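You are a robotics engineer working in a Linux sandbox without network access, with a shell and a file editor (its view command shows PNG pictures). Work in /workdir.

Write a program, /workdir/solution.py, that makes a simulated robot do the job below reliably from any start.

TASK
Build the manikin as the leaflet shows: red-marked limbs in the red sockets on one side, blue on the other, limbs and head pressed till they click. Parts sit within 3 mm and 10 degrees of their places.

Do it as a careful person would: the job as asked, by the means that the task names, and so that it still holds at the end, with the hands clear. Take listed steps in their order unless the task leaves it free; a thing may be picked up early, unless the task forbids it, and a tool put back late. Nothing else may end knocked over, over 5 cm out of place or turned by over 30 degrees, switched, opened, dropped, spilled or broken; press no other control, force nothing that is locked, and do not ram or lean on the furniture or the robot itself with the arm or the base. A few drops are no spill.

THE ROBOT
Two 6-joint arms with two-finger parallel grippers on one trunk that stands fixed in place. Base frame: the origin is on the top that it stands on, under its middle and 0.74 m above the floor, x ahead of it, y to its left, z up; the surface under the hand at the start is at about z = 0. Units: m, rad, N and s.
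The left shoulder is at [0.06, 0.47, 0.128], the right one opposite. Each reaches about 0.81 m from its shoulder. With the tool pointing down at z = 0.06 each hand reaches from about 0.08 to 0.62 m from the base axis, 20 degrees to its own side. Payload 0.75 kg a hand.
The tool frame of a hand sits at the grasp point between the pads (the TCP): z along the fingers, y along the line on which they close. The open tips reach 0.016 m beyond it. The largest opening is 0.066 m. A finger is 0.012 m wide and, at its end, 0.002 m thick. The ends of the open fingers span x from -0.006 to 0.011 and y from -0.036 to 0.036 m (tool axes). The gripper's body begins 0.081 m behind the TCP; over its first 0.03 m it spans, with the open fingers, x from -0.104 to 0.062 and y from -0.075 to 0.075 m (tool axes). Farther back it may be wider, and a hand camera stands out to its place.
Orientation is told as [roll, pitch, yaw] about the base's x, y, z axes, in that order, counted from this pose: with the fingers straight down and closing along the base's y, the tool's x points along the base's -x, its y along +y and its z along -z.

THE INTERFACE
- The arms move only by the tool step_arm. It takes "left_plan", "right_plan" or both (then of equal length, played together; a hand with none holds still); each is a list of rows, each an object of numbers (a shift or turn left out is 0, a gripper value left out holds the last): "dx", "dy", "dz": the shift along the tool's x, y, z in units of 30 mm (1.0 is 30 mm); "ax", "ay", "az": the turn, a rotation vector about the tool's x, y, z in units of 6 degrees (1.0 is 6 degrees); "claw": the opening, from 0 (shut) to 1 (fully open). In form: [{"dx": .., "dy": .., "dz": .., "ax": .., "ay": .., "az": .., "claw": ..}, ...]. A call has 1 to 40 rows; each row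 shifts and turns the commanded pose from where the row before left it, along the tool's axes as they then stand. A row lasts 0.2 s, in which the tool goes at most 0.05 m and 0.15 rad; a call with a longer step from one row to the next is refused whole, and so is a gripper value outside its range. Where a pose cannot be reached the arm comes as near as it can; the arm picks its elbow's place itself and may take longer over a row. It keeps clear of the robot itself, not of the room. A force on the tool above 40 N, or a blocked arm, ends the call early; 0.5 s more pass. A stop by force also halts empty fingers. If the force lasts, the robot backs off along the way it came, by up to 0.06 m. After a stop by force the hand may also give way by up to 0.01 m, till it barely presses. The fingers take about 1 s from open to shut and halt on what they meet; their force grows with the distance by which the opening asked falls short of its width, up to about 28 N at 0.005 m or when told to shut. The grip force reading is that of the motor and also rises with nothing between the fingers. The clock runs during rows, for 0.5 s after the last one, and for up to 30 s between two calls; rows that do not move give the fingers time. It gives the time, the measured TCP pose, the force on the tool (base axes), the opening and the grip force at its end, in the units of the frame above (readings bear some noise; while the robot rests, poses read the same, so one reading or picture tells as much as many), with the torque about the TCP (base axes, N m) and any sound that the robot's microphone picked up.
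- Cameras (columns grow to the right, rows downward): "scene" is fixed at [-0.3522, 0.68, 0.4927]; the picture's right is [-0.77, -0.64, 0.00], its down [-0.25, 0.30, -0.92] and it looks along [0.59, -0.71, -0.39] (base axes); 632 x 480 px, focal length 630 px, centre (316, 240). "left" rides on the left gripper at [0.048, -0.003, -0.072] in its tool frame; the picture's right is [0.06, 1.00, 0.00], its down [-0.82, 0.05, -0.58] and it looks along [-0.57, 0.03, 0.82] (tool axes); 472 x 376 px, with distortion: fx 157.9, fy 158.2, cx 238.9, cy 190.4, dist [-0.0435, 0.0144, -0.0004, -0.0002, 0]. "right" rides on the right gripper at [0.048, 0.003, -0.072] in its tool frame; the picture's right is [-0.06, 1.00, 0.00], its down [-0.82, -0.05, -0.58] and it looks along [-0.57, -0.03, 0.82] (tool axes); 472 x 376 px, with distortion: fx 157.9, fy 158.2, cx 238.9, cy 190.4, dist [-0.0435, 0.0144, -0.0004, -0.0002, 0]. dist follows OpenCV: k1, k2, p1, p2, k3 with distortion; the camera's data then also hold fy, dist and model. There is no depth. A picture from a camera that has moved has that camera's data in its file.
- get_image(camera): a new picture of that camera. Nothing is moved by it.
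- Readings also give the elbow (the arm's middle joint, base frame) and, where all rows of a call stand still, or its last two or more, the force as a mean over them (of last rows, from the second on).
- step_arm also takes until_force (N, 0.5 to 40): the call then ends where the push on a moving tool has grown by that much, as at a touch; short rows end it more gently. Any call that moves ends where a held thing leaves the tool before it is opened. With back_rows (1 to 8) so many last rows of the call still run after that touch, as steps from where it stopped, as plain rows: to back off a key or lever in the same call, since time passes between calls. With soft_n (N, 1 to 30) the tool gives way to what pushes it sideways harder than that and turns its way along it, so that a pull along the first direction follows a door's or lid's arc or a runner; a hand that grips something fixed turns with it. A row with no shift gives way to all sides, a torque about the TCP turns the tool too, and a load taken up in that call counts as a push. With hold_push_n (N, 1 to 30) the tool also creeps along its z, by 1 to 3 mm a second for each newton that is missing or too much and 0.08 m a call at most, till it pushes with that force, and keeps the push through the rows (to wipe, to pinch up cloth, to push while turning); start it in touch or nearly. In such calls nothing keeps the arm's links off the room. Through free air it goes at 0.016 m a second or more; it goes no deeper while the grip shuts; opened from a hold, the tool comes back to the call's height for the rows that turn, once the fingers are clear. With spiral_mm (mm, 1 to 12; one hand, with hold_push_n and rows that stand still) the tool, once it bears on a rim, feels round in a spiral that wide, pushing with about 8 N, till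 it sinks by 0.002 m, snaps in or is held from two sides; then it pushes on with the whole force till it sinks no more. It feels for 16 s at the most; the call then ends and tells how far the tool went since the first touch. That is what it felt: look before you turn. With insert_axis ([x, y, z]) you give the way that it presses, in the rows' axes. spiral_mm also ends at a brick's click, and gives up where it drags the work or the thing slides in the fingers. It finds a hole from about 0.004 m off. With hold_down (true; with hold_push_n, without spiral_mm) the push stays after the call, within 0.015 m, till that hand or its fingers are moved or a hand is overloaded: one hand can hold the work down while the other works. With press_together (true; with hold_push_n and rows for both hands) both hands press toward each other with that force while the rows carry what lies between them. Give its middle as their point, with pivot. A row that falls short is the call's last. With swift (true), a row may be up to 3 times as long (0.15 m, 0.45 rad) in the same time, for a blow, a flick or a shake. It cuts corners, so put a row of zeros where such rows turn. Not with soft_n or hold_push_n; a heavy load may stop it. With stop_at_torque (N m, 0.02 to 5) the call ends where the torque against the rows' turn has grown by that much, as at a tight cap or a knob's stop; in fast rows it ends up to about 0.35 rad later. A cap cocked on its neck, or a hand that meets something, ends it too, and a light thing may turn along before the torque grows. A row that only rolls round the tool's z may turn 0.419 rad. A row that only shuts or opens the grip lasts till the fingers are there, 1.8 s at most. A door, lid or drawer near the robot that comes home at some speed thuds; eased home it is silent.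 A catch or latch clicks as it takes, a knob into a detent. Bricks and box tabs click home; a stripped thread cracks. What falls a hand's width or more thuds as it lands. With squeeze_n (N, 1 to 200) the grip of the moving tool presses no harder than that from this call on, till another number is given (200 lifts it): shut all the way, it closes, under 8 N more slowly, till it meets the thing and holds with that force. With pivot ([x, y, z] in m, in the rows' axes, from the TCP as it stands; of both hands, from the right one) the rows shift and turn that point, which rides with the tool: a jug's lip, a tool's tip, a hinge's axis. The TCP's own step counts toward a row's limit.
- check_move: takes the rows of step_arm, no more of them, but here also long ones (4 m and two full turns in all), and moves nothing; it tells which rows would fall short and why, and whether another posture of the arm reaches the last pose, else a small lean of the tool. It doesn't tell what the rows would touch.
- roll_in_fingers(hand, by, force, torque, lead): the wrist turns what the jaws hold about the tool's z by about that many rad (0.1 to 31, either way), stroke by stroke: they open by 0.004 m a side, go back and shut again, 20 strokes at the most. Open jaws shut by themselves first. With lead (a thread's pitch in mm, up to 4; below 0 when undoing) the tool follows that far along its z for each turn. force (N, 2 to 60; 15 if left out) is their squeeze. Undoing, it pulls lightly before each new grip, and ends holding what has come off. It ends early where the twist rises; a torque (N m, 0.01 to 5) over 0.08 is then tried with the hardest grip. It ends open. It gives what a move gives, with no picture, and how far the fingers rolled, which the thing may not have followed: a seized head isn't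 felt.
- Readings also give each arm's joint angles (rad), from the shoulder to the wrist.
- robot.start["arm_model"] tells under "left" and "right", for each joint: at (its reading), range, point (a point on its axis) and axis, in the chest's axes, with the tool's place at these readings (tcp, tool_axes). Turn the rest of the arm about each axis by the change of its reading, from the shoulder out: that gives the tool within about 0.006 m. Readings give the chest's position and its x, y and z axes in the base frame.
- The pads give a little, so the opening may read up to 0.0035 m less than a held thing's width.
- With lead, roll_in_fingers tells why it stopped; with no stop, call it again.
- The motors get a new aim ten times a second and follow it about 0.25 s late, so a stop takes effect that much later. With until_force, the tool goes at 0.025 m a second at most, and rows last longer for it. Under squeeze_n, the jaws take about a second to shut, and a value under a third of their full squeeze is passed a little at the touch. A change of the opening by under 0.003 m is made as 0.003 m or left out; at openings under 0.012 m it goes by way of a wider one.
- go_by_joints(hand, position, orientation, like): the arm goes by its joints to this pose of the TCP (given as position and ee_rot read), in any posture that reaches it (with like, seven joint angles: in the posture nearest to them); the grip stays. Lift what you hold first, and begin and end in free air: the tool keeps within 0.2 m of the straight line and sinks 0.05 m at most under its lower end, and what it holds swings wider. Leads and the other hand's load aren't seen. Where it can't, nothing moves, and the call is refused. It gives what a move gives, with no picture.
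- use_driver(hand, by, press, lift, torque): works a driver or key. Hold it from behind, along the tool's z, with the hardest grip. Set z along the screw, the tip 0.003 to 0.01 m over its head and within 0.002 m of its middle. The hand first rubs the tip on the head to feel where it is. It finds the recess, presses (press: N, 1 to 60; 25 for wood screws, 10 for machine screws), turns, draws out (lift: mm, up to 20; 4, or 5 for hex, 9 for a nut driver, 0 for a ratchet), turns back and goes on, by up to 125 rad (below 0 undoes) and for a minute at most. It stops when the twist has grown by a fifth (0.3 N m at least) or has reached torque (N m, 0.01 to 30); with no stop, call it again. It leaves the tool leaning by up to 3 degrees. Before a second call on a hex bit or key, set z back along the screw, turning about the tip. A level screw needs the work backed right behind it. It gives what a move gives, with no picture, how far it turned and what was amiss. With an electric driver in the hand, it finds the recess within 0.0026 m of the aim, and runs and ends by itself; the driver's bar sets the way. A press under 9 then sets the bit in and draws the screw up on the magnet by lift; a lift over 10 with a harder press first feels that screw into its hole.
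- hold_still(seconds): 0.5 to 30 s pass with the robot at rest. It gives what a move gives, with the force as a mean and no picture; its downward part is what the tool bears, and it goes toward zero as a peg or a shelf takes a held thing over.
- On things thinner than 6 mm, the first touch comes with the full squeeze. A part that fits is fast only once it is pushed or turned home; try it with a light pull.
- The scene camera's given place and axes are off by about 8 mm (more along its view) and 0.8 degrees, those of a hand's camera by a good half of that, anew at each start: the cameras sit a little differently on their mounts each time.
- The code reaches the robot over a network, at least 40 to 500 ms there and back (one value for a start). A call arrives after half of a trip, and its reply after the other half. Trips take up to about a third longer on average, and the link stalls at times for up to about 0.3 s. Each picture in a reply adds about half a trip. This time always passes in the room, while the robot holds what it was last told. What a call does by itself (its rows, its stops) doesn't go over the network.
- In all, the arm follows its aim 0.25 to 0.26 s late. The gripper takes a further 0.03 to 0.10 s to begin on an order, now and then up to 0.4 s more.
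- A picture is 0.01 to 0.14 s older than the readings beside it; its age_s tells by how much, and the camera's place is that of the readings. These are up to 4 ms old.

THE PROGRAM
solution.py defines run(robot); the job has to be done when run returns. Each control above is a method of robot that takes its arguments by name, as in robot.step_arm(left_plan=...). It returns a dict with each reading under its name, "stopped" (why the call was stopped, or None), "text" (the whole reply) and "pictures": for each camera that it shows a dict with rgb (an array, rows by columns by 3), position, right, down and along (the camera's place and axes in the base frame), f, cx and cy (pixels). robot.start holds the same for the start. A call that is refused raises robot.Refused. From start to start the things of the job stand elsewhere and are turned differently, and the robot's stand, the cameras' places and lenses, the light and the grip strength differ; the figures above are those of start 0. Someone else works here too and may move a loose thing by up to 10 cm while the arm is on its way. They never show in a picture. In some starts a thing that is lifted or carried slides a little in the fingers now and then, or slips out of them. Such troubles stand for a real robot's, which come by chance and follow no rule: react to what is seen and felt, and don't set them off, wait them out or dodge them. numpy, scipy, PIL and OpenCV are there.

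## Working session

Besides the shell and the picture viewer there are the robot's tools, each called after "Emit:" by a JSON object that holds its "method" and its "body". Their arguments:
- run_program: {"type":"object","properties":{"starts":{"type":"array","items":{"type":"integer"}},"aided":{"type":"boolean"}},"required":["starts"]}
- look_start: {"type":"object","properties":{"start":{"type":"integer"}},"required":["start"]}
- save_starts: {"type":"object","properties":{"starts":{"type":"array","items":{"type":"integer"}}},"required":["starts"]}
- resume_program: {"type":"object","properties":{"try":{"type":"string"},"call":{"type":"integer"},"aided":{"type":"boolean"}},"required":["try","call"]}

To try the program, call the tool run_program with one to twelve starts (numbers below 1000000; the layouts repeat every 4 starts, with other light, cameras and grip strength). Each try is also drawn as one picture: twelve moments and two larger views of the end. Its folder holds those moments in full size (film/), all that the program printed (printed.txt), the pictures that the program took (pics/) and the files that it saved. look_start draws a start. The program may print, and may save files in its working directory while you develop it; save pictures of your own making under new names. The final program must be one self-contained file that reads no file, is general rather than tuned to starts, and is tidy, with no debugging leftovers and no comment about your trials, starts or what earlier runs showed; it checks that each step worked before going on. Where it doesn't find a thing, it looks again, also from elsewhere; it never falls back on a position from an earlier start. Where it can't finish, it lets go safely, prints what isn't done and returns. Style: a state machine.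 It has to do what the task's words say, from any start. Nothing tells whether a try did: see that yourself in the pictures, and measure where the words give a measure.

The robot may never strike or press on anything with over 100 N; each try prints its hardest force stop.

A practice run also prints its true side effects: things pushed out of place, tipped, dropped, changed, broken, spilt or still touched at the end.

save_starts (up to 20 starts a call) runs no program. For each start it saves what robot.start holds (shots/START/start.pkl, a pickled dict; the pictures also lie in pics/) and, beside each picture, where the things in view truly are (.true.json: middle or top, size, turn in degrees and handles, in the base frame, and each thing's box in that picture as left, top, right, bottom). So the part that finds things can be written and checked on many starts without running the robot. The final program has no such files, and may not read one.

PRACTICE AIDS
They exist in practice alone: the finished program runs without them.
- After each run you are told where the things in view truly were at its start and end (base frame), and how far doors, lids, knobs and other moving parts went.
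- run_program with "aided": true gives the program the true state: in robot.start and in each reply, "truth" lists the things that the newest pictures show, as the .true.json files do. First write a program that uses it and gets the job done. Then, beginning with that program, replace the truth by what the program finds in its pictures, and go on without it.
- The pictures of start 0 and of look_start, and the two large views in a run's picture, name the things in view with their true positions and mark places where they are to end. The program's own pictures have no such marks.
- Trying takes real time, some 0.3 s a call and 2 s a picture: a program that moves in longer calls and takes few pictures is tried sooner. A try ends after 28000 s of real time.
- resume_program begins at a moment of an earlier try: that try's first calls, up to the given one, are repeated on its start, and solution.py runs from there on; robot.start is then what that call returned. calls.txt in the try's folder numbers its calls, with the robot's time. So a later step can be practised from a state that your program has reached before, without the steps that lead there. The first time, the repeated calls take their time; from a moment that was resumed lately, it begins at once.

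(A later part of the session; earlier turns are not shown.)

```bash
cd /workdir && cat src/30_arm.py src/35_plan.py src/40_grasp.py
```

```text
# ---------------------------------------------------------------- moving an arm

FULL_OPENING = 0.066
STIFFNESS = np.array([90, 205, 220, 45, 95, 30])        # of each joint, in N m a radian
FRICTION = np.array([0.25, 0.33, 0.42, 0.15, 0.12, 0.22]) * DEG       # how far each joint trails its aim


def step_row(A, B):
    step = inv(A) @ B
    values = np.r_[step[:3, 3] / 0.03, rotvec(step[:3, :3]) / (6 * DEG)]
    return dict(zip(("dx", "dy", "dz", "ax", "ay", "az"), map(float, values)))


def eased(steps):
    """Shares of a way that is so many full steps long, with short steps at both ends."""
    count = int(np.ceil(steps)) + min(3, int(2 * steps))
    speeds = np.minimum(np.minimum(np.arange(1, count + 1), np.arange(count, 0, -1)), 2.5) if count else np.ones(1)
    return np.cumsum(speeds) / speeds.sum()


class Link:
    """The robot, and all that it has heard."""

    def __init__(self, robot):
        self.robot, self.sounds = robot, []
        self.arms = [Arm(self, side) for side in SIDES]

    def call(self, control, **arguments):
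        try:
            return getattr(self.robot, control)(**arguments)
        except self.robot.Refused as refusal:
            raise Trouble(f"the robot refuses: {refusal}")

    def step(self, **arguments):
        reply = self.call("step_arm", **arguments)
        self.sounds += [line for line in reply["text"].splitlines() if line.startswith("heard")]
        for arm in self.arms:       # a resting arm creeps, too
            arm.read(reply)
        for arm in self.arms:
            if arm.load and (arm.opening < 0.006 or f"({arm.side} hand): the held thing left" in reply["text"]):
                lost, arm.load = arm.load, None
                for each in self.arms:
                    each.sent, each.rest = None, each.q
                raise Trouble(f"the {lost.name} has slipped out of the fingers")
        return reply


class Arm:
    """Moves one arm along paths of joint readings, making up for its sag and friction."""

    def __init__(self, link, side):
        self.link, self.side = link, side
        self.rig = Rig(link.robot.start, side)
        self.chain = self.rig.chain
        self.read(link.robot.start)
        self.rest = self.q          # where it would come to rest without friction
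        self.sent = None            # where it was sent, while something may hold it back
        self.load = None            # the thing in the fingers, posed in the tool's frame

    def read(self, reply):
        position, angles, joints, self.opening, self.force = (
            reply[f"{self.side}_{key}"] for key in ("position", "ee_rot", "joint angles", "gripper_width", "ft_force"))
        self.q = self.chain.refined(np.array(joints)[self.chain.used], pose(position, aim(angles[2], -angles[1], angles[0])))
        self.stopped = reply.get("stopped")

    @property
    def goal(self):
        return self.q if self.sent is None else self.sent

    @property
    def tool(self):
        return self.rig.tool(self.q)

    def sag(self, q):
        T, points, axes = self.chain.forward(q)
        levers = np.cross(axes, T[:3, 3] - 0.12 * T[:3, 2] - points)[:, 2]
        return levers * (0, 0.036, 0.029, 0.09, 0.035, 0)

    def send(self, rows, **options):
        """Plays rows; tells whether all of them were played."""
        reply = self.link.step(**{self.side + "_plan": rows}, **options)
        return not self.stopped and "out of reach" not in reply["text"]

    def follow(self, path, touching=False):
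        """Passes one set of joint readings a row; tells whether all the rows were played.

        In free air the next move starts from where the arm has got to; in touch, from where it was sent.
        """
        for first in range(0, len(path), 38):
            before = self.goal
            lag = self.rest - before
            aims = [before + self.sag(before) + lag]
            for q in path[first:first + 38]:
                lag = np.clip(lag + q - before, -FRICTION, FRICTION)
                aims.append(q + self.sag(q) + lag)
                before = q
            poses = [self.chain.forward(q)[0] for q in aims]
            done = self.send([step_row(a, b) for a, b in zip(poses, poses[1:])] + [{}])
            self.sent = before if done and touching else None
            self.rest = self.goal + lag * done
            if not done:
                return False
        return True

    def line(self, target, step):
        """Joint readings along the straight way to the target, or None."""
        q = self.goal
        start, path = self.rig.tool(q), []
        way = gap(target, start)
        for share in eased(max(norm(way[:3]) / step, norm(way[3:]) / min(0.12, 5 * step))):
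            q = self.rig.solve(between(start, target, share), q)
            if q is None:
                return None
            path.append(q)
        return path

    def move(self, target, step=0.01, touching=False):
        path = self.line(target, step)
        return path is not None and self.follow(path, touching)

    def legs(self, corners, step):
        """Joint readings along straight ways from corner to corner, easing in and out of each."""
        path = []
        for start, goal in zip(corners, corners[1:]):
            tools = [self.rig.tool(q) for q in np.linspace(start, goal, 9)]
            ways = np.array([gap(a, b) for a, b in zip(tools, tools[1:])])
            pace = max(8 * norm(ways[:, :3]).max() / step, 8 * norm(ways[:, 3:]).max() / 0.12, np.abs(goal - start).max() / 0.16)
            path += [start + share * (goal - start) for share in eased(pace) if pace]
        return path

    def settle(self, target, tolerance=0.0007, tries=6):
        """Creeps up on a pose nearby; gives the distance that is left."""
        for turn in range(tries + 1):
            miss = gap(target, self.tool)
            left = max(norm(miss[:3] * (1, 1, 0.6)), 0.05 * norm(miss[3:]))
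            if left < tolerance * (1 + 0.1 * turn) or turn == tries or not self.move(target):
                return left

    def lean(self, q, point, force):
        """Aims so far beyond these joint readings that the hand presses straight down on a point with that force."""
        _, points, axes = self.rig.true.forward(q)
        goal = q + np.cross(axes, point - points) @ (-force * UP) / STIFFNESS
        return self.follow(np.linspace(self.goal, goal, int(np.abs(goal - self.goal).max() / 0.04) + 3)[1:], True)

    def grip(self, opening, **options):
        self.send([{"claw": float(np.clip(opening / FULL_OPENING, 0, 1))}, {}], **options)

    def look(self):
        picture = self.link.call("get_image", camera=self.side)["pictures"][self.side]
        return View(picture, self.rig, self.q, self.opening)


# ---------------------------------------------------------------- keeping clear

LINK_RADII = (0.075, 0.06, 0.04, 0.04)      # pedestal, upper arm, forearm, wrist
SWEEP = np.array([0.6, 0.6, 0.5, 0.25, 0.25, 0.12])       # how far each joint swings the hand, in m a radian
WIDE = 0.04     # clearances are not told beyond this
ROOMY = 0.015   # room enough for an arm on its way
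AMPLE = 0.01    # room enough for fingers that are placed with care


def link_ends(rig, q):
    tool, points, _ = rig.true.forward(q)
    return tool, np.array([points[1] * (1, 1, 0), points[1], points[2], points[4], tool[:3, 3] - 0.15 * tool[:3, 2]])


def arm_things(rig, q, opening):
    """A whole arm as things that are in the way."""
    tool, ends = link_ends(rig, q)
    links = [Solid(np.vstack([ball(a, radius), ball(b, radius)])[::5], "robot")
             for a, b, radius in zip(ends, ends[1:], LINK_RADII)]
    return hand_things(tool, opening) + [Thing("camera", HAND_CAMERA, tool, 0.012), Thing("arm", links, pose(), 0.02)]


class Room:
    """The space that one arm has, with its fingers at some opening and perhaps a load (posed in the tool's frame)."""

    def __init__(self, rig, things):
        self.rig, self.hand, self.opening = rig, [], 0.0
        self.points = np.vstack([apply(thing.pose, thing.skin()) for thing in things])
        self.tree = cKDTree(self.points)

    def having(self, opening, load=None):
        room, opening = copy(self), min(opening, FULL_OPENING)
        room.hand = [(T, solid, 0.0) for T in finger_poses(opening) for solid in FINGER]
        room.hand += [(pose(), solid, 0.003) for solid in PALM + HAND_CAMERA]
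        room.hand += [(load.pose, solid, 0.0) for solid in load.solids] if load else []
        room.opening = opening
        return room

    def hand_clearance(self, tool, extra=()):
        near = self.points[self.tree.query_ball_point(apply(tool, (0, 0, -0.04)), 0.17 + WIDE, return_sorted=False)]
        least = WIDE
        for T, solid, pad in self.hand:
            T = tool @ T
            offsets = near - apply(T, solid.middle)
            close = near[np.einsum("ij,ij->i", offsets, offsets) < (solid.radius + pad + least) ** 2]
            height = (solid.vertices @ T[2, :3]).min() + T[2, 3] - pad
            least = min(least, 4 * height, height + 0.006)      # the table is where it is thought to be
            if len(close):
                least = min(least, solid.distance((close - T[:3, 3]) @ T[:3, :3]).min() - pad)
            for centres, radius in extra:
                local = (centres - T[:3, 3]) @ T[:3, :3]
                if solid.distance(local).min() - radius < least:
                    least = min(least, norm(solid.surface(0.012)[:, None] - local).min() - radius - pad)
        return least

    def clearance(self, q):
        tool, ends = link_ends(self.rig, q)
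        balls = [np.linspace(a, b, n) for a, b, n in zip(ends, ends[1:], (3, 7, 9, 3))]
        least = min(norm(balls[3][:, None] - balls[i]).min() - LINK_RADII[i] - LINK_RADII[3] for i in (0, 1))
        least = min(least, norm((ends[3] - ends[1])[:2]) - 0.08)     # over its own shoulder the wrist is hard to steer
        for centres, radius in zip(balls[1:], LINK_RADII[1:]):
            distance = self.tree.query(centres, distance_upper_bound=radius + WIDE + 0.01)[0]
            least = min(least, distance.min() - radius - 0.008, centres[:, 2].min() - radius - 0.008)
        if norm(tool[:3, 3]) < 0.22:        # the robot refuses to bring its fingers near its trunk, as it reckons them
            for finger in hand_things(self.rig.chain.forward(q)[0], self.opening)[:2]:
                least = min(least, 2 * (norm(apply(finger.pose, finger.skin())[:, :2]).min() - 0.064))
        return min(least, self.hand_clearance(tool, list(zip(balls[:2], LINK_RADII))))

    def porch(self, q):
        """The joint readings with the most room that a short straight way from these leads to, without getting tighter."""
        tool, here = self.rig.tool(q), self.clearance(q)
        side, back, best = tool[:3, 1], -tool[:3, 2], (here, q)
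        for direction in unit([UP, back, UP + back, back * (1, 1, 0), UP + side, UP - side]) if here < ROOMY else []:
            step = q
            for distance in np.arange(0.01, 0.085, 0.01):
                step = self.rig.solve(shifted(tool, distance * direction), step)
                room = -1 if step is None else self.clearance(step)
                if room < here - 0.001:
                    break
                best = max(best, (min(room, ROOMY + 0.004) - 0.02 * distance, step), key=lambda entry: entry[0])
        return best[1]

    def reach(self, start, goal, margin):
        """How much of the straight way between two joint readings keeps the margin, as a share."""
        length, share, good = max(np.abs(goal - start) @ SWEEP, 1e-6), 0.0, 0.0
        while True:
            q = start + share * (goal - start)
            spare = self.clearance(q) - margin(q)
            if spare < 0 or share == 1:
                return good if spare < 0 else 1.0
            good, share = share, min(1.0, share + (1.5 * spare + 0.008) / length)

    def route(self, start, goal):
        """Corners of a free way between two joint readings, or None; two random trees grow till they meet."""
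        ends = [(q, self.clearance(q) - 0.001) for q in (start, goal)]

        def margin(q):
            return min(ROOMY, *(least + 0.05 * np.abs(q - end) @ SWEEP for end, least in ends))

        if self.reach(start, goal, margin) == 1:
            return [start, goal]
        random = np.random.default_rng(0)
        trees = [[[start]], [[goal]]]

        def grow(tree, towards):
            way = min(tree, key=lambda way: np.abs(way[-1] - towards) @ SWEEP)
            share = self.reach(way[-1], towards, margin)
            tree.append(way + [way[-1] + share * (towards - way[-1])])
            return share

        for turn in range(240):
            this, that = trees[turn % 2], trees[1 - turn % 2]
            towards = start + random.random() * (goal - start) + random.normal(size=6) * (0.25 + turn / 300)
            if grow(this, np.clip(towards + (0, -0.25, -0.1, 0, 0, 0), *self.rig.limits.T)) > 0 and grow(that, this[-1][-1]) == 1:
                way, corners = trees[0][-1] + trees[1][-1][-2::-1], [start]
                while len(way) > 1:
                    far = next(i for i in range(len(way) - 1, 0, -1) if i == 1 or self.reach(way[0], way[i], margin) == 1)
                    way = way[far:]
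                    corners.append(way[0])
                return corners
        return None


# ---------------------------------------------------------------- choosing a grasp

SLACK = 0.005       # how much wider than a part the fingers leave it
BACK = pose((0, 0, -0.045))

# Ways to hold a part, in millimetres and degrees: a point between the pads, the part's width there, how far up the pads
# that point lies, the fingers' headings and tilts about an axis of the part, and what clearance it is worth to avoid them.
Hold = namedtuple("Hold", "point width depth headings tilts cost axis", defaults=(0, UP))
Way = namedtuple("Way", "merit clearance postures")


class Grasp(namedtuple("Grasp", "tool width cost clearance final", defaults=(0.0, AMPLE, False))):
    """The tool's pose in the part's frame and the width between the pads; a final grasp places the part with that clearance."""

    @property
    def opening(self):
        """How wide the fingers come at the part."""
        return self.width + (0.018 if self.final else 0.011)


class Part:
    """How a part is taken and where it goes, in millimetres and degrees."""

    def __init__(self, name, host, place, rise, holds, spares, push, firm=16, give=9, entry=8, clicks=False, holder=None):
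        self.name = name
        self.host, self.place = host, pose(np.array(place) / 1000)      # the place is in the host's frame
        self.rise = rise / 1000         # how far above its place it is just free
        self.holds = holds              # by these it is put in its place
        self.spares = spares            # by these it is only picked up or passed on
        self.spot = np.array(push[0]) / 1000        # where it is pushed
        self.over, self.tilts = push[1:]            # how far the fingers reach over that spot, and their tilts
        self.firm = firm                # how many newtons it can be pressed with while it is held
        self.give = give / 1000         # how far the arm may be held back before the part counts as blocked
        self.entry = entry / 1000       # how deep it has to go to be surely in
        self.clicks, self.holder = clicks, holder
        self.turns = [flat_pose(0, 0, 0, a * DEG) for a in (range(0, 360, 15) if name in ROUND else [0])]

    @lru_cache
    def grasps(self, spare):
        """The grasps at which only the pads touch the part."""
        room, grasps = Room(None, [Thing(self.name, SHAPES[self.name], pose(UP))]), []
        for point, width, depth, headings, tilts, cost, axis in self.spares if spare else self.holds:
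            for heading, tilt in product(headings, tilts):
                R = towards(axis) @ aim(heading * DEG, tilt * DEG)
                grasp = Grasp(pose((point - R @ (4, 0, depth)) / 1000, R), width / 1000, cost / 1000, final=not spare)
                holding, around, tool = room.having(grasp.width + 0.003), room.having(grasp.opening), pose(UP) @ grasp.tool
                if holding.hand_clearance(tool) > 0 and around.hand_clearance(tool @ BACK) > 0.003:
                    grasps.append(grasp)
        return grasps

    def pushes(self):
        """Tool poses, in the part's frame, at which the underside of the shut fingers lies on it."""
        for heading, tilt in product(AROUND, self.tilts):
            R = aim(heading * DEG, tilt * DEG)
            yield pose(self.spot - R @ (10 + 0.19 * self.over, 0, 16 - self.over) / 1000, R)


def limb_holds(name, places):
    """Holds all round a limb, each given by a segment, the share of its length, the width there and a cost."""
    joints = JOINTS[name]
    return [Hold(joints[i] + share * (joints[i + 1] - joints[i]), width, 11, range(0, 360, 12), (-115, -90, -65, 65, 90, 115),
                 cost, joints[i + 1] - joints[i]) for i, share, width, cost in places]


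def body_holds(hold, height=None):
    """A hold from all sides in its plane, and one by the top and the bottom."""
    tilts = range(-180, 180, 15)
    holds = [hold._replace(tilts=tilts)]
    return holds + [Hold((0, 0, height / 2), height, 8, (90, 270), tilts, axis=(1, 0, 0))] if height else holds


AROUND = range(0, 360, 10)
ALONG_LEG = (0, 0.25, 16, 3), (0, 0.6, 20, 0), (1, 0, 18, 2), (1, 0.68, 25, 0), (1, 1, 22, 3)
ALONG_ARM = (0, 0, 19, 2), (0, 0.55, 16, 0), (1, 0.4, 15, 0), (2, 0.45, 14, 2)
# No leg is held with the rod between the fingers; across its bend the pads would swing the blue leg round.
RED_KNEE = Hold(JOINTS["red leg"][1], 18, 10, range(-110, 131, 10), (52, 60, 68, 76))
BLUE_KNEE = Hold(JOINTS["blue leg"][1], 18, 9, [*range(74, 135, 10), *range(254, 305, 10)], (45, 52, 60, 68), axis=(-15, 7, 113))
PELVIS = Hold((0, 0, 15), 39, 7, (0, 180), range(42, 62, 3))
WAIST = Hold((0, 0, 11), 34, 9, [0], (35, 42, 50))
CHEST = Hold((0, 0, 38), 42, 6, (0, 180), range(15, 65, 2))
NECK = Hold((0, 0, 10), 20, 10, [0], (20, 28, 36))
HEAD = Hold((0, 0, 23), 33, 7, [0], (20, 30, 40, 50))
LEVEL = dict(tilts=(60, 70, 80), cost=5)
ON_FOOT = ((0, -9, 8.7), 0, (30, 40, 50, 60))
PARTS = {part.name: part for part in (      # in the order of the leaflet
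    Part("red leg", "stand", (-19.4, -4.5, 19.5), 12, [RED_KNEE], limb_holds("red leg", ALONG_LEG),
         ON_FOOT, firm=22, clicks=True, holder="red holder"),
    Part("blue leg", "stand", (34.1, -12.6, 19.5), 12, [BLUE_KNEE, BLUE_KNEE._replace(headings=range(0, 301, 10), cost=4)],
         limb_holds("blue leg", ALONG_LEG), ON_FOOT, firm=22, clicks=True, holder="blue holder"),
    Part("pelvis", "stand", (0, 0, 160.5), 136.5, [PELVIS], body_holds(PELVIS, 32), ((14, 0, 32), 0, (40, 60))),
    Part("waist", "stand", (0, 0, 193), 104, [WAIST, WAIST._replace(**LEVEL)], body_holds(WAIST, 18), ((11, 0, 18), 0, (40, 60))),
    Part("chest", "stand", (0, 0, 211), 86, [CHEST], body_holds(CHEST, 58), ((11, 0, 57), 0, (40, 60))),
    Part("neck", "stand", (0, 0, 269), 28, [NECK, NECK._replace(**LEVEL)], body_holds(NECK, 15), ((8, 0, 15), 0, (40, 60))),
    Part("head", "stand", (0, 0, 284), 13, [HEAD, HEAD._replace(**LEVEL)], body_holds(HEAD),
         ((0, 0, 40), 12, [79]), firm=4, entry=3.5, clicks=True),
    Part("blue arm", "chest", (33.1, 0, 43), 14.5, [Hold((8.5, -1.7, 11), 19, 9, range(160, 201, 5), range(20, 71, 10))],
         limb_holds("blue arm", ALONG_ARM), ((8.5, -1.7, 19.1), 7, [79]), firm=10, give=6, clicks=True, holder="blue holder"),
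    Part("red arm", "chest", (-33.1, 0, 43), 14.5, [Hold((-2, -0.8, 11), 19, 9, range(-15, 16, 5), range(70, 101, 5))],
         limb_holds("red arm", ALONG_ARM), ((-2, -0.8, 19.3), 7, [79]), give=6, clicks=True, holder="red holder"))}
STOWED = {"red leg": pose((0.045, 0, 0.02)), "blue leg": pose((-0.045, 0, 0.02), rot((0, -0.04, 0))),       # in their holders
          "red arm": pose((-0.04, 0, 0.105), rot((0, -0.02, 0))), "blue arm": pose((0.04, 0, 0.105), rot((0, 0.02, 0)))}
NO_WAY = Way(-1.0, -1.0, None)


def clear_way(stops, grasp, enough=-1.0, tightest=0.0):
    """The better way through (room, tool pose) stops, if none is too tight and its merit is enough.

    The merit is the least clearance, less the grasp's cost and something for joints near a limit or a dead point.
    """
    best, rig, options = NO_WAY, stops[0][0].rig, []
    for _, tool in stops:
        options.append(rig.postures(tool))
        if not options[-1]:
            return NO_WAY
    for q in sorted(options[0], key=lambda q: abs(q[3])):
        way = [q]
        for choices in options[1:]:
            way.append(min(choices, key=lambda q: np.abs(q - way[-1]).max()))
        way = np.array(way)
        bend, leeway = np.abs(way[:, 4]).min(), np.minimum(way - rig.limits[:, 0], rig.limits[:, 1] - way).min()
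        if bend < 0.15 or np.abs(np.diff(way, axis=0)).max() > 0.8:
            continue
        cost = grasp.cost + 0.0002 * abs(q[3]) + np.maximum((0.7 - bend, 0.2 - leeway, 1 - way[:, 2].min()), 0) @ (0.003, 0.02, 0.008)
        least, needed = grasp.clearance, max(tightest, enough + cost, best.merit + cost)
        for (room, _), q in zip(stops, way):
            least = min(least, room.clearance(q)) if least > needed else least
        if least > needed:
            best = Way(least - cost, least, way)
    return best


def best_way(options, enough=-1.0, tightest=0.0):
    """Of several (label, stops, grasp), the label and the way with the most merit."""
    best = None, NO_WAY
    for label, stops, grasp in options:
        way = clear_way(stops, grasp, max(enough, best[1].merit), tightest)
        best = (label, way) if way.merit > best[1].merit else best
    return best


def beside(held, grasps, margin):
    """Those of the grasps by which a hand can take the part from the other hand, and that one can then draw back."""
    giver = pose(UP) @ held.tool
    room = Room(None, hand_things(giver, held.width + SLACK) + [Thing("camera", HAND_CAMERA, giver, 0.012)])
    for grasp in grasps:
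        holding, around, tool = room.having(grasp.width), room.having(grasp.opening), pose(UP) @ grasp.tool
        stops = (holding, tool), (around, tool), (around, tool @ BACK), (holding, shifted(tool, 0.03 * giver[:3, 2]))
        if all(space.hand_clearance(where) > margin for space, where in stops):
            yield grasp


def picking(room, where, grasp, lift):
    """Stops of taking a part, in a room without that part."""
    around, holding, tool = room.having(grasp.opening), room.having(grasp.width), where @ grasp.tool
    return [(around, between(tool, tool @ BACK, share)) for share in (1, 0.5, 0)] + [(holding, shifted(tool, UP * lift))]


def placing(room, tool, width, rise):
    """Stops of lowering a part to its place and leaving it, in a room without that part."""
    around, holding = room.having(width + SLACK), room.having(width)
    return ([(holding, shifted(tool, UP * height)) for height in np.linspace(rise + 0.015, 0.005, int(rise / 0.03) + 2)]
            + [(around, between(tool, tool @ BACK, share)) for share in (0, 0.5, 1)])
```

```bash
cd /workdir && cat src/45_look.py src/50_shop.py; cat build.py stub.py modes.py dj.py
```

```text
# ---------------------------------------------------------------- choosing where to look from

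# Places of the left hand above all things, with its heading, tilt and spin; the right hand takes their mirror images.
OUTLOOKS = ((0.28, 0.22, 0.35, -140, -10, 0), (0.40, 0.34, 0.35, -170, -10, 0), (0.42, 0.50, 0.35, -80, 10, 0),
            (0.48, 0.44, 0.35, -90, 40, 40), (0.30, 0.46, 0.35, -70, 70, 40), (0.36, 0.48, 0.38, -20, 70, 20),
            (0.24, 0.36, 0.35, -70, 30, 60), (0.22, 0.10, 0.36, -50, 30, 0), (0.06, 0.10, 0.35, 60, -10, 40),
            (0.06, 0.04, 0.35, -30, 60, -60), (0.06, 0.08, 0.35, -40, 10, -40), (0.06, 0.30, 0.35, -60, 20, -20))
ASIDE = (0.36, 0.49, 0.35, -100, 10, 0)
UNKNOWN = Thing("unknown", solids((cuboid((120, 620), (-330, 330), (0, 300)), "paper")), pose(), 0.015)


def outlook(rig, x, y, z, heading, tilt, spin):
    mirror = 1 if rig.side == "left" else -1
    return pose((x, mirror * y, z), aim(mirror * heading * DEG, tilt * DEG) @ rot(UP * mirror * spin * DEG))


def looking(rig, eye, target, swing=0.0):
    """The tool pose whose camera stands at the eye and sees the target clear of the fingers."""
    line = target - eye
    R = aim(bearing(line) + swing, np.arctan2(norm(line[:2]), -line[2]) - 12 * DEG)
    return pose(eye - R @ rig.mount[:3, 3], R)


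def unhidden(eye, points, things):
    """Which of the points can be seen from the eye."""
    depth, seen = norm(points - eye), np.ones(len(points), bool)
    for thing in things:
        origin, rays = apply(inv(thing.pose), eye), unit(points - eye) @ thing.pose[:3, :3]
        for solid in thing.solids:
            seen &= solid.entry(origin, rays) > depth - 0.002
    return seen


def viewpoints(arm, room, points, things, distances, elevations, other_eyes=()):
    """Joint readings from which the points show, best first: near, unhidden, and across the other lines of sight."""
    target, found = points.mean(0), []
    for distance, elevation, azimuth in product(distances, np.array(elevations) * DEG, np.arange(0, 360, 15) * DEG):
        line = np.r_[np.cos(elevation) * np.array([np.cos(azimuth), np.sin(azimuth)]), np.sin(elevation)]
        eye = target + distance * line
        across = min([min(norm(np.cross(line, unit(other - target))), 0.85) for other in other_eyes], default=1)
        options = [(q, swing) for swing in (0, -0.5, 0.5) for q in arm.rig.postures(looking(arm.rig, eye, target, swing))
                   if abs(q[4]) > 0.25 and across > 0.3]
        worth = across * np.sqrt(distances[0] / distance) * unhidden(eye, points, things).mean() ** 2 if options else 0
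        found += [(worth - 0.1 * np.abs(q - arm.q) @ SWEEP - 0.2 * abs(swing), q) for q, swing in options if worth > 0.15]
    return (q for _, q in sorted(found, key=lambda entry: -entry[0]) if room.clearance(q) > 0.013)


# ---------------------------------------------------------------- what is known, and the moves that rely on it

SEARCH_ORDER = ("leaflet", "stand", "red holder", "blue holder", "chest", "pelvis", "waist", "head", "neck",
                "red leg", "blue leg", "red arm", "blue arm")


class Shop:
    """The two arms and the things around them."""

    def __init__(self, robot):
        link = Link(robot)
        self.arms, self.sounds = link.arms, link.sounds
        self.things = {name: Thing(name, shape, pose(-UP), 0.012 if name == "leaflet" else 0.004) for name, shape in SHAPES.items()}
        self.things["trunk"] = Thing("trunk", TRUNK, pose(), 0.012)
        self.built, self.stowed = [], list(STOWED)
        self.upset = set()      # parts that may no longer stand upright
        for name, where in STOWED.items():
            self.things[name].pose = self.things[PARTS[name].holder].pose @ where

    def other(self, arm):
        return self.arms[1 - self.arms.index(arm)]

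    def hands(self):
        return {arm.load.name: arm for arm in self.arms if arm.load}

    def standing(self):
        """The names of what stands on the table by itself."""
        return [name for name in SEARCH_ORDER if name not in [*self.built, *self.stowed, *self.hands()]]

    def thing(self, name):
        """A thing where it now is, which may be in a hand."""
        arm = self.hands().get(name)
        return arm.load.at(arm.tool @ arm.load.pose) if arm else self.things[name]

    def scene(self, *left_out):
        return [self.thing(name) for name in self.things if name not in left_out]

    def obstacles(self, arm):
        other = self.other(arm)
        return self.scene(arm.load and arm.load.name) + arm_things(other.rig, other.q, other.opening)

    def room(self, arm, more=()):
        return Room(arm.rig, [*self.obstacles(arm), *more]).having(arm.opening, arm.load)

    def borne(self, name):
        """The names of the parts that stand on a thing."""
        return self.built if name == "stand" else [limb for limb in self.stowed if PARTS[limb].holder == name]

    def laden(self, name, left_out=()):
        """A thing together with what it bears."""
        return joined(self.things[name], [self.things[part] for part in self.borne(name) if part not in left_out])

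    def put(self, name, where):
        """Notes a thing's pose; what it bears goes with it."""
        change = where @ inv(self.things[name].pose)
        for part in self.borne(name):
            self.things[part].pose = change @ self.things[part].pose
        self.things[name].pose = where

    def place_of(self, name):
        return self.things[PARTS[name].host].pose @ PARTS[name].place

    def look(self, arm):
        view, other = arm.look(), self.other(arm)
        view.other_arm = arm_things(other.rig, other.q, other.opening)
        view.tools = {arm: view.tool, other: other.tool}
        return view

    def locate(self, views):
        """Finds anew all that stands upright on the table; gives the names of what doesn't."""
        field, missing = Field(views), []
        for name in self.standing():
            before = self.things[name].pose
            self.put(name, pose())
            found = None if name in self.upset else field.find(self.laden(name), before)
            if found and found.score > FOUND:
                self.put(name, found.pose)
                field.claim(self.laden(name))
            else:
                self.put(name, pose(-UP))
                missing.append(name)
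        return missing

    def locate_fallen(self, name, views):
        """Notes where a part most likely lies; tells whether it surely is there."""
        holder = PARTS[name].holder
        seats = [self.place_of(name)] + ([self.things[holder].pose @ STOWED[name]] if holder else [])
        found = Field(views, self.scene(name, "unknown")).find_fallen(self.things[name].at(pose()), seats)
        self.things[name].pose = found.pose
        return found.score > FOUND

    def refit(self, views, spreads, wide=None, focus=None):
        """Corrects the poses of the named things, which may be in a hand; gives the names of those that don't fit.

        The first of them is searched for within the wide spread, if there is one.
        """
        guesses, hands = [], self.hands()
        for view in views:
            view.then = {name: view.tools[arm] @ inv(arm.tool) for name, arm in hands.items()}
        for name, spread in spreads.items():
            if name in hands:
                guesses.append((self.thing(name), spread, inv(hands[name].load.pose)[:3, 3]))
            else:
                guesses.append((self.laden(name, spreads), spread, np.zeros(3)))
        scene = self.scene(*spreads, *(part for name in spreads for part in self.borne(name)))
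        if wide is not None:
            found = search(guesses[0], views, scene + [guess[0] for guess in guesses[1:]], wide)
            guesses[0] = (guesses[0][0].at(found.pose), *guesses[0][1:])
        fits = dict(zip(spreads, fit(guesses, views, scene, focus=focus)))
        for name in sorted((name for name in fits if fits[name].score > FITS), key=lambda name: name in PARTS):
            if name in hands:
                hands[name].load.pose = inv(hands[name].tool) @ fits[name].pose
            else:
                self.put(name, fits[name].pose)
        return [name for name in fits if fits[name].score <= FITS]

    def watch(self):
        """Looks whether all things still stand where they stood."""
        views = [self.look(arm) for arm in self.arms]
        for name in self.standing():
            if name not in {"leaflet", *self.upset} and any(has_moved(self.things[name], view, self.scene(name)) for view in views):
                raise Trouble(f"the {name} has been moved")

    def travel(self, arm, q, watchful=False):
        """Takes the arm to these joint readings on a free way; tells whether it got there."""
        goal = arm.rig.tool(q)
        for _ in range(3):
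            room = self.room(arm)
            corners = room.route(room.porch(arm.q), room.porch(q))
            if corners is None:
                return False
            path = arm.legs([arm.q, corners[0]], 0.012) + arm.legs(corners, 0.035) + arm.legs([corners[-1], q], 0.012)
            near = next((i for i, step in enumerate(path) if norm((arm.rig.tool(step) - goal)[:3, 3]) < 0.15), 0)
            for piece, last in ((path[:near], False), (path[near:], True)) if watchful and near else [(path, True)]:
                if watchful:
                    self.watch()
                if not arm.follow(piece, touching=not last):
                    break
            if arm.stopped:
                raise Trouble(f"the {arm.side} arm has met something")
            if norm(gap(goal, arm.tool) * (1, 1, 1, 0.2, 0.2, 0.2)) < 0.02 and np.abs(arm.q - q).max() < 0.2:
                return True
        return False

    def rise(self, arm):
        """Lifts the hand straight out of the things, leaning it towards its shoulder as far as the reach demands."""
        tool = arm.tool
        axis = np.cross(unit((tool[:3, 3] - arm.chain.points[1]) * (1, 1, 0)), UP)
        for lean in np.arange(0, 61, 10) * DEG if tool[2, 3] < 0.335 else []:
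            path = arm.line(nudged(tool, np.r_[0, 0, 0.345 - tool[2, 3], axis * lean]), 0.02)
            if path is not None:
                arm.follow(path)
                break

    def park(self, arm):
        q = arm.rig.postures(outlook(arm.rig, *ASIDE))[0]
        if np.abs(arm.q - q).max() > 0.15 and not self.travel(arm, q):
            raise Trouble(f"the {arm.side} arm finds no way aside")

    def bring(self, arm, q):
        """Travels watchfully, with the other arm out of the way unless it holds something out."""
        if not self.other(arm).load:
            self.park(self.other(arm))
        return self.travel(arm, q, watchful=True)

    def open(self, arm, opening):
        """Sets the empty fingers, where there is room for that."""
        if abs(arm.opening - opening) > 0.003:
            room = self.room(arm)
            if min(room.having(width).clearance(arm.q) for width in np.linspace(arm.opening, opening, 5)) < 0.004:
                self.travel(arm, room.porch(arm.q))
                if room.having(opening).clearance(arm.q) < 0.004:
                    self.park(arm)
            arm.grip(opening)

    def tour(self, arm, jitter):
        """Views from all the outlooks."""
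        views = []
        self.open(arm, FULL_OPENING)
        for place in OUTLOOKS + jitter * np.array([0.03, 0.03, 0, 15, 8, 15]):
            if any(self.travel(arm, q) for q in arm.rig.postures(outlook(arm.rig, *place))[:1]):
                arm.send([{}])
                views.append(self.look(arm))
        self.park(arm)
        return views

    def spy(self, arm, target, elevations, eyes=(), keep_clear=()):
        """Up to two close views of a point, from directions that cross."""
        self.open(arm, FULL_OPENING)
        points, views = target + loft([(0, 0.005)], sides=6), []
        for _ in range(2):
            options = viewpoints(arm, self.room(arm, keep_clear), points, self.obstacles(arm), (0.115, 0.15, 0.2), elevations,
                                 [view.pose[:3, 3] for view in views] or eyes)
            if any(self.travel(arm, q) for q in islice(options, 4)):
                arm.send([{}])
                views.append(self.look(arm))
        return views
import glob,sys
txt=''.join(open(f).read() for f in sorted(glob.glob('/workdir/src/*.py')))
open('/workdir/manikin.py','w').write(txt)
if len(sys.argv)>1: open('/workdir/solution.py','w').write(txt)
import sys
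a=sys.argv[1] if len(sys.argv)>1 else "go(robot,{})"
open('/workdir/solution.py','w').write("import sys; sys.path.insert(0,'/workdir')\nfrom modes import *\ndef run(robot): "+a+"\n")
# test modes on top of DJob: forced handovers, forced drops
from dj import *
START=lambda:int(os.getcwd().split('start')[-1])
class Hand(DJob):
    which=('red leg','blue leg','waist','head','blue arm','red arm')
    def tiers(s,arm):
        t=super().tiers(arm)
        return islice(t,1,None) if s.name in s.which and not s.hands() and not s.tried else t
class Drop(DJob):
    def plan(s,names):
        s.todo=list(names); s.rng=np.random.default_rng(START()); s.R.limit=6000; M.SETBACKS=25; return s
    def carry(s):
        if s.name not in s.todo: return super().carry()
        s.todo.remove(s.name); arm=s.hands()[s.name]
        if s.rng.random()<.6:
            turn,way=s.way_to_place(Room(arm.rig,s.scene(s.name)),Grasp(inv(arm.load.pose),s.held.width),-.002)
            if way.postures is not None:
                s.park(s.other(arm)); room=s.room(arm); c=room.route(room.porch(arm.q),room.porch(way.postures[0]))
                if c:
                    path=arm.legs([arm.q,c[0]],.012)+arm.legs(c,.035); arm.follow(path[:int(len(path)*s.rng.uniform(.1,.6))+1])
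        print('DROP',s.name,'from',f1(1000*s.thing(s.name).pose[:3,3])); arm.load=None; arm.grip(s.held.width+.015); arm.send([{}]*3); arm.grip(0)
        raise Trouble('dropped')
def go(robot,table):
    m=table.get(START(),None)
    if m is None: DJob(robot).play(patience=5)
    elif m=='hand': Hand(robot).play(patience=5)
    else: Drop(robot).plan(m).play(patience=12)
# dev wrapper round Job: logs, truth, checkpoints
from dv import *
import manikin as M, traceback
class Log:
    """robot proxy that counts calls and logs"""
    def __init__(s,robot,start=None,n=0):
        s._r=robot; s.start=start or robot.start; s.n=n; s.Refused=robot.Refused; s.truth={}; s.limit=n+2500; s.last=s.start
    def __getattr__(s,k):
        f=getattr(s._r,k)
        def g(**kw):
            s.n+=1
            if s.n>s.limit: raise RuntimeError('call limit')
            r=f(**kw)
            for t in r.get('truth') or []:
                n=NAMES.get(t['name'],t['name'])
                if n=='limb holder': n='red holder' if t['centre'][1]>.03 else 'blue holder'
                o=s.truth.get(n); s.truth[n]=t
                if o and n!=getattr(s,'busy',None) and (norm(np.subtract(o['centre'],t['centre']))>.004 or abs(o['tilt']-t['tilt'])>6): print('!!MOVED #%d'%s.n,n,o['centre'],o['yaw'],o['tilt'],'->',t['centre'],t['yaw'],t['tilt'])
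            if k!='get_image':
                s.last=r; x=[y for y in news(r) if not y.startswith('stops so far')]; o={a:b for a,b in kw.items() if not a.endswith('_plan') and a!='insert_axis'}
                sd='left' if 'left_plan' in kw else 'right'
                if x or o: print('      #%d t%.0f'%(s.n,r['time']),sd[0],o or '','F',r[sd+'_ft_force'],'w',r[sd+'_gripper_width'],*[y.replace('; the commanded pose is now the measured one','*') for y in x])
            return r
        return g
def f1(x): return np.array2string(np.asarray(x),precision=1,suppress_small=True,separator=' ').replace('  ',' ').replace('[ ','[')
M.Way.__new__.__defaults__=(None,)
SKIP=('views','arms','things','arm','R','first','state','log','sounds','t0')
FITS_=[None]
_fit=M.fit
def fit_(*a,**k):
    FITS_[0]=_fit(*a,**k); return FITS_[0]
M.fit=fit_
class DJob(Job):
    def __init__(s,robot,resume=None):
        sys.stdout=open('out.txt','w',buffering=1); s.state=''; s.first='begin'; s.log=open('log.pkl','wb')
        if resume:
            ck=pickle.load(open(f'/workdir/runs/{resume[0]}/ck/{resume[1]}.pkl','rb')); s.R=Log(robot,ck['start'],ck['n'])
        else: s.R=Log(robot)
        super().__init__(s.R)
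        if resume:
            for a,d in zip(s.arms,ck['arms']): a.rig.correct(d['errors']); a.rig.cast=d['cast']; a.read(ck.get('reply') or d['reply']); a.rest=d.get('rest',a.q); a.sent=d.get('sent'); a.load=d['load'] and s.things[d['load'][0]].at(d['load'][1])
            s.things={n:(s.things.get(n) or UNKNOWN).at(T) for n,T in ck['things'].items()}; s.__dict__.update(ck['misc']); s.sounds+=ck['sounds']; s.R.truth=ck['truth']; s.R.last=ck.get('reply')
            if ck['arm'] is not None: s.arm=s.arms[ck['arm']]
            s.first=ck['state']
        pickle.dump(s.R.start,s.log)
    def save(s,state):
        os.makedirs('ck',exist_ok=True); st=dict(s.R.start); st['pictures']={k:{a:b for a,b in v.items() if a!='rgb'} for k,v in st['pictures'].items()}
        pickle.dump(dict(start=st,n=s.R.n,state=state,arm=s.arms.index(s.arm) if s.arm else None,sounds=s.sounds,reply={k:v for k,v in s.R.last.items() if k not in('pictures','arm_model')},truth=s.R.truth,
          arms=[dict(errors=a.rig.errors,cast=a.rig.cast,rest=a.rest,sent=a.sent,load=a.load and (a.load.name,a.load.pose)) for a in s.arms],
          things={n:t.pose for n,t in s.things.items()},misc={k:v for k,v in s.__dict__.items() if k not in SKIP}),open(f'ck/{s.R.n}.pkl','wb'))
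    def look(s,arm):
        v=super().look(arm); o=s.other(arm); v.tag='%d'%s.R.n
        pickle.dump(dict(tag=v.tag,state=s.state,name=s.name or '',side=arm.side,rgb=v.rgb,q=v.q,opening=v.opening,focal=v.focal,centre=v.centre,dist=v.dist,other=(o.q,o.opening),tools={a.side:T for a,T in v.tools.items()},truth=dict(s.R.truth),scene={t.name:t.pose for t in s.scene()}),s.log); s.log.flush()
        return v
    def noted(s,views):
        pickle.dump(dict(tags=[v.tag for v in views],then=[v.then for v in views],scene={t.name:t.pose for t in s.scene()},errors=[a.rig.errors for a in s.arms],casts=[a.rig.cast for a in s.arms]),s.log); s.log.flush()
    def tru(s,name,T):
        t=s.R.truth.get(name)
        if not t or name not in SHAPES: return ''
        P=np.vstack([x.vertices for x in SHAPES[name]]); c=apply(T,(P.min(0)+P.max(0))/2)
        return 'vs truth %s yaw %.0f tilt %.1f/%d'%(f1(1000*(c-t['centre'])),wrap(bearing(T[:3,0])-t['yaw']*DEG)/DEG,tilt_of(T)/DEG,t['tilt'])
    def refit(s,views,spreads,*a,**k):
        T={t.name:t.pose for t in s.scene()}; r=super().refit(views,spreads,*a,**k); s.noted(views)
        for n,f in zip(spreads,FITS_[0]): print('   fit',n,','.join(v.tag for v in views),'%.2f/%d'%f[1:],f1(mm(gap(f.pose,T[n]))),s.tru(n,f.pose))
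        return r
    def locate(s,views):
        r=super().locate(views); s.noted(views)
        for n in s.standing(): print('   found',n,s.tru(n,s.things[n].pose))
        return r
    def locate_fallen(s,name,views):
        r=super().locate_fallen(name,views); s.noted(views); print('   fallen',name,r,len(views),f1(1000*s.things[name].pose[:3,3]),s.tru(name,s.things[name].pose)); return r
    def rising(s,*a):
        r=super().rising(*a); print('   rising',a[0].name,'%.2f'%r); return r
    def recover(s,e):
        print('TROUBLE #%d'%s.R.n,s.state,s.name,e)
        for a in s.arms: s.look(a)
        s.R.get_image(camera='scene'); print('  truth',s.R.truth.get(s.name))
        return super().recover(e) if s.setbacks<s.patience else None
    def play(s,state=None,until=None,patience=0):
        state=getattr(s,state or s.first); t0=time.time(); s.patience=patience; SKIP_=SKIP
        while state:
            s.R.busy=next((x.load.name for x in s.arms if x.load),None) or (s.name if state.__name__ in('take','take_over','check','push') else None)
            s.state=state.__name__; s.save(s.state); a=s.arm; x=''
            if a and a.load and s.state in('insert','press','release'): x='off '+f1(mm(gap(inv(s.place_of(s.name)@s.turn)@a.tool@a.load.pose,pose())))
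            if s.state=='reach': G=s.grasp.tool; x='%s %s h%.0f t%.0f m%.1f q%s'%(a.side,'final' if s.grasp.final else 'spare %s'%f1(1000*G[:3,3]),bearing(-G[:3,0]+G[:3,2])/DEG,np.arccos(min(1,-G[2,2]))/DEG,s.way.merit*1e3,f1(s.way.postures[0]))
            print('#%d'%s.R.n,s.state,s.name or '','t%.0f real%.0f'%(s.R.last['time'],time.time()-t0),'w%.1f'%(a.opening*1e3) if a else '',x)
            if until and until(s): break
            try: state=state()
            except Trouble as e: state=s.recover(e)
            except Exception: print('CRASH',traceback.format_exc()); break
        print('END',s.built,s.faults)
_settle=Arm.settle
def settle(a,T,*x,**k):
    n=a.link.robot.n; r=_settle(a,T,*x,**k); print('    settle',a.link.robot.n-n,f1(mm(gap(a.tool,T)))); return r
Arm.settle=settle
_move=dj_move=Arm.move
def move(a,T,*x,**k):
    r=_move(a,T,*x,**k); e=mm(gap(a.tool,T))
    if sys._getframe(1).f_code.co_name!='settle': print('    move #%d'%a.link.robot.n,a.side[0],f1(e),'F',f1(a.force),'w%.1f'%(a.opening*1e3),'' if r else 'FAILED')
    return r
Arm.move=move
_lean=dj_lean=Arm.lean
def lean(a,q,p,f):
    r=_lean(a,q,p,f); print('    lean #%d'%a.link.robot.n,f,f1(mm(gap(a.tool,a.rig.tool(q)))),'F',f1(a.force),'w%.1f'%(a.opening*1e3)); return r
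Arm.lean=lean
def load(run,tags=None):
    """views of a run, with .things"""
    f=open(f'/workdir/runs/{run}/log.pkl','rb'); start=pickle.load(f); L={}; rigs={k:Rig(start,k) for k in SIDES}
    while True:
        try: e=pickle.load(f)
        except Exception: break
        if 'tag' in e:
            if tags is None or int(e['tag']) in tags: L[e['tag']]=e
        else:
            for t,th in zip(e['tags'],e.get('then') or [{}]*99):
                if t in L: L[t]['scene']={n:th.get(n,pose())@T for n,T in e['scene'].items()}
            for k,er,c in zip(SIDES,e['errors'],e['casts']): rigs[k].correct(er); rigs[k].cast=c
    V={}
    for e in L.values():
        rig=rigs[e['side']]; T=rig.chain.forward(e['q'])[0]@rig.told_mount
        v=View(dict(rgb=e['rgb'],f=e['focal'][0],fy=e['focal'][1],cx=e['centre'][0]+.5,cy=e['centre'][1]+.5,dist=e['dist'],position=T[:3,3],right=T[:3,0],down=T[:3,1],along=T[:3,2]),rig,e['q'],e['opening'])
        v.tag=e['tag']; v.e=e; v.other_arm=arm_things(rigs['left' if e['side']=='right' else 'right'],*e['other'])
        v.things={n:Thing(n,SHAPES[n],T) for n,T in e['scene'].items() if n in SHAPES}; V[int(v.tag)]=v
    return V
def show(run,tags=None,cols=4,k=1,lines=True,pick=None):
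    from mod import tile
    V=load(run,tags); ims=[]
    for t,v in V.items():
        if (pick and not pick(v.e)): continue
        im=cv2.resize(v.rgb[...,::-1],None,fx=k,fy=k,interpolation=cv2.INTER_CUBIC); th=list(v.things.values())
        for x in th if lines else []:
            p,_,_=visible_outline(v,x,th,4/k)
            for a in v.project(apply(x.pose,p)): cv2.circle(im,tuple(int(round(b)) for b in (a+.5)*k-.5),0 if k<2 else 1,(255,0,255),-1)
        im=np.ascontiguousarray(im[::-1,::-1]); cv2.putText(im,'%d %s %s %s'%(t,v.e['side'][0],v.e['state'],v.e['name']),(2,14),0,.5,(0,255,255),1); ims.append(im)
    tile(ims,cols)
```

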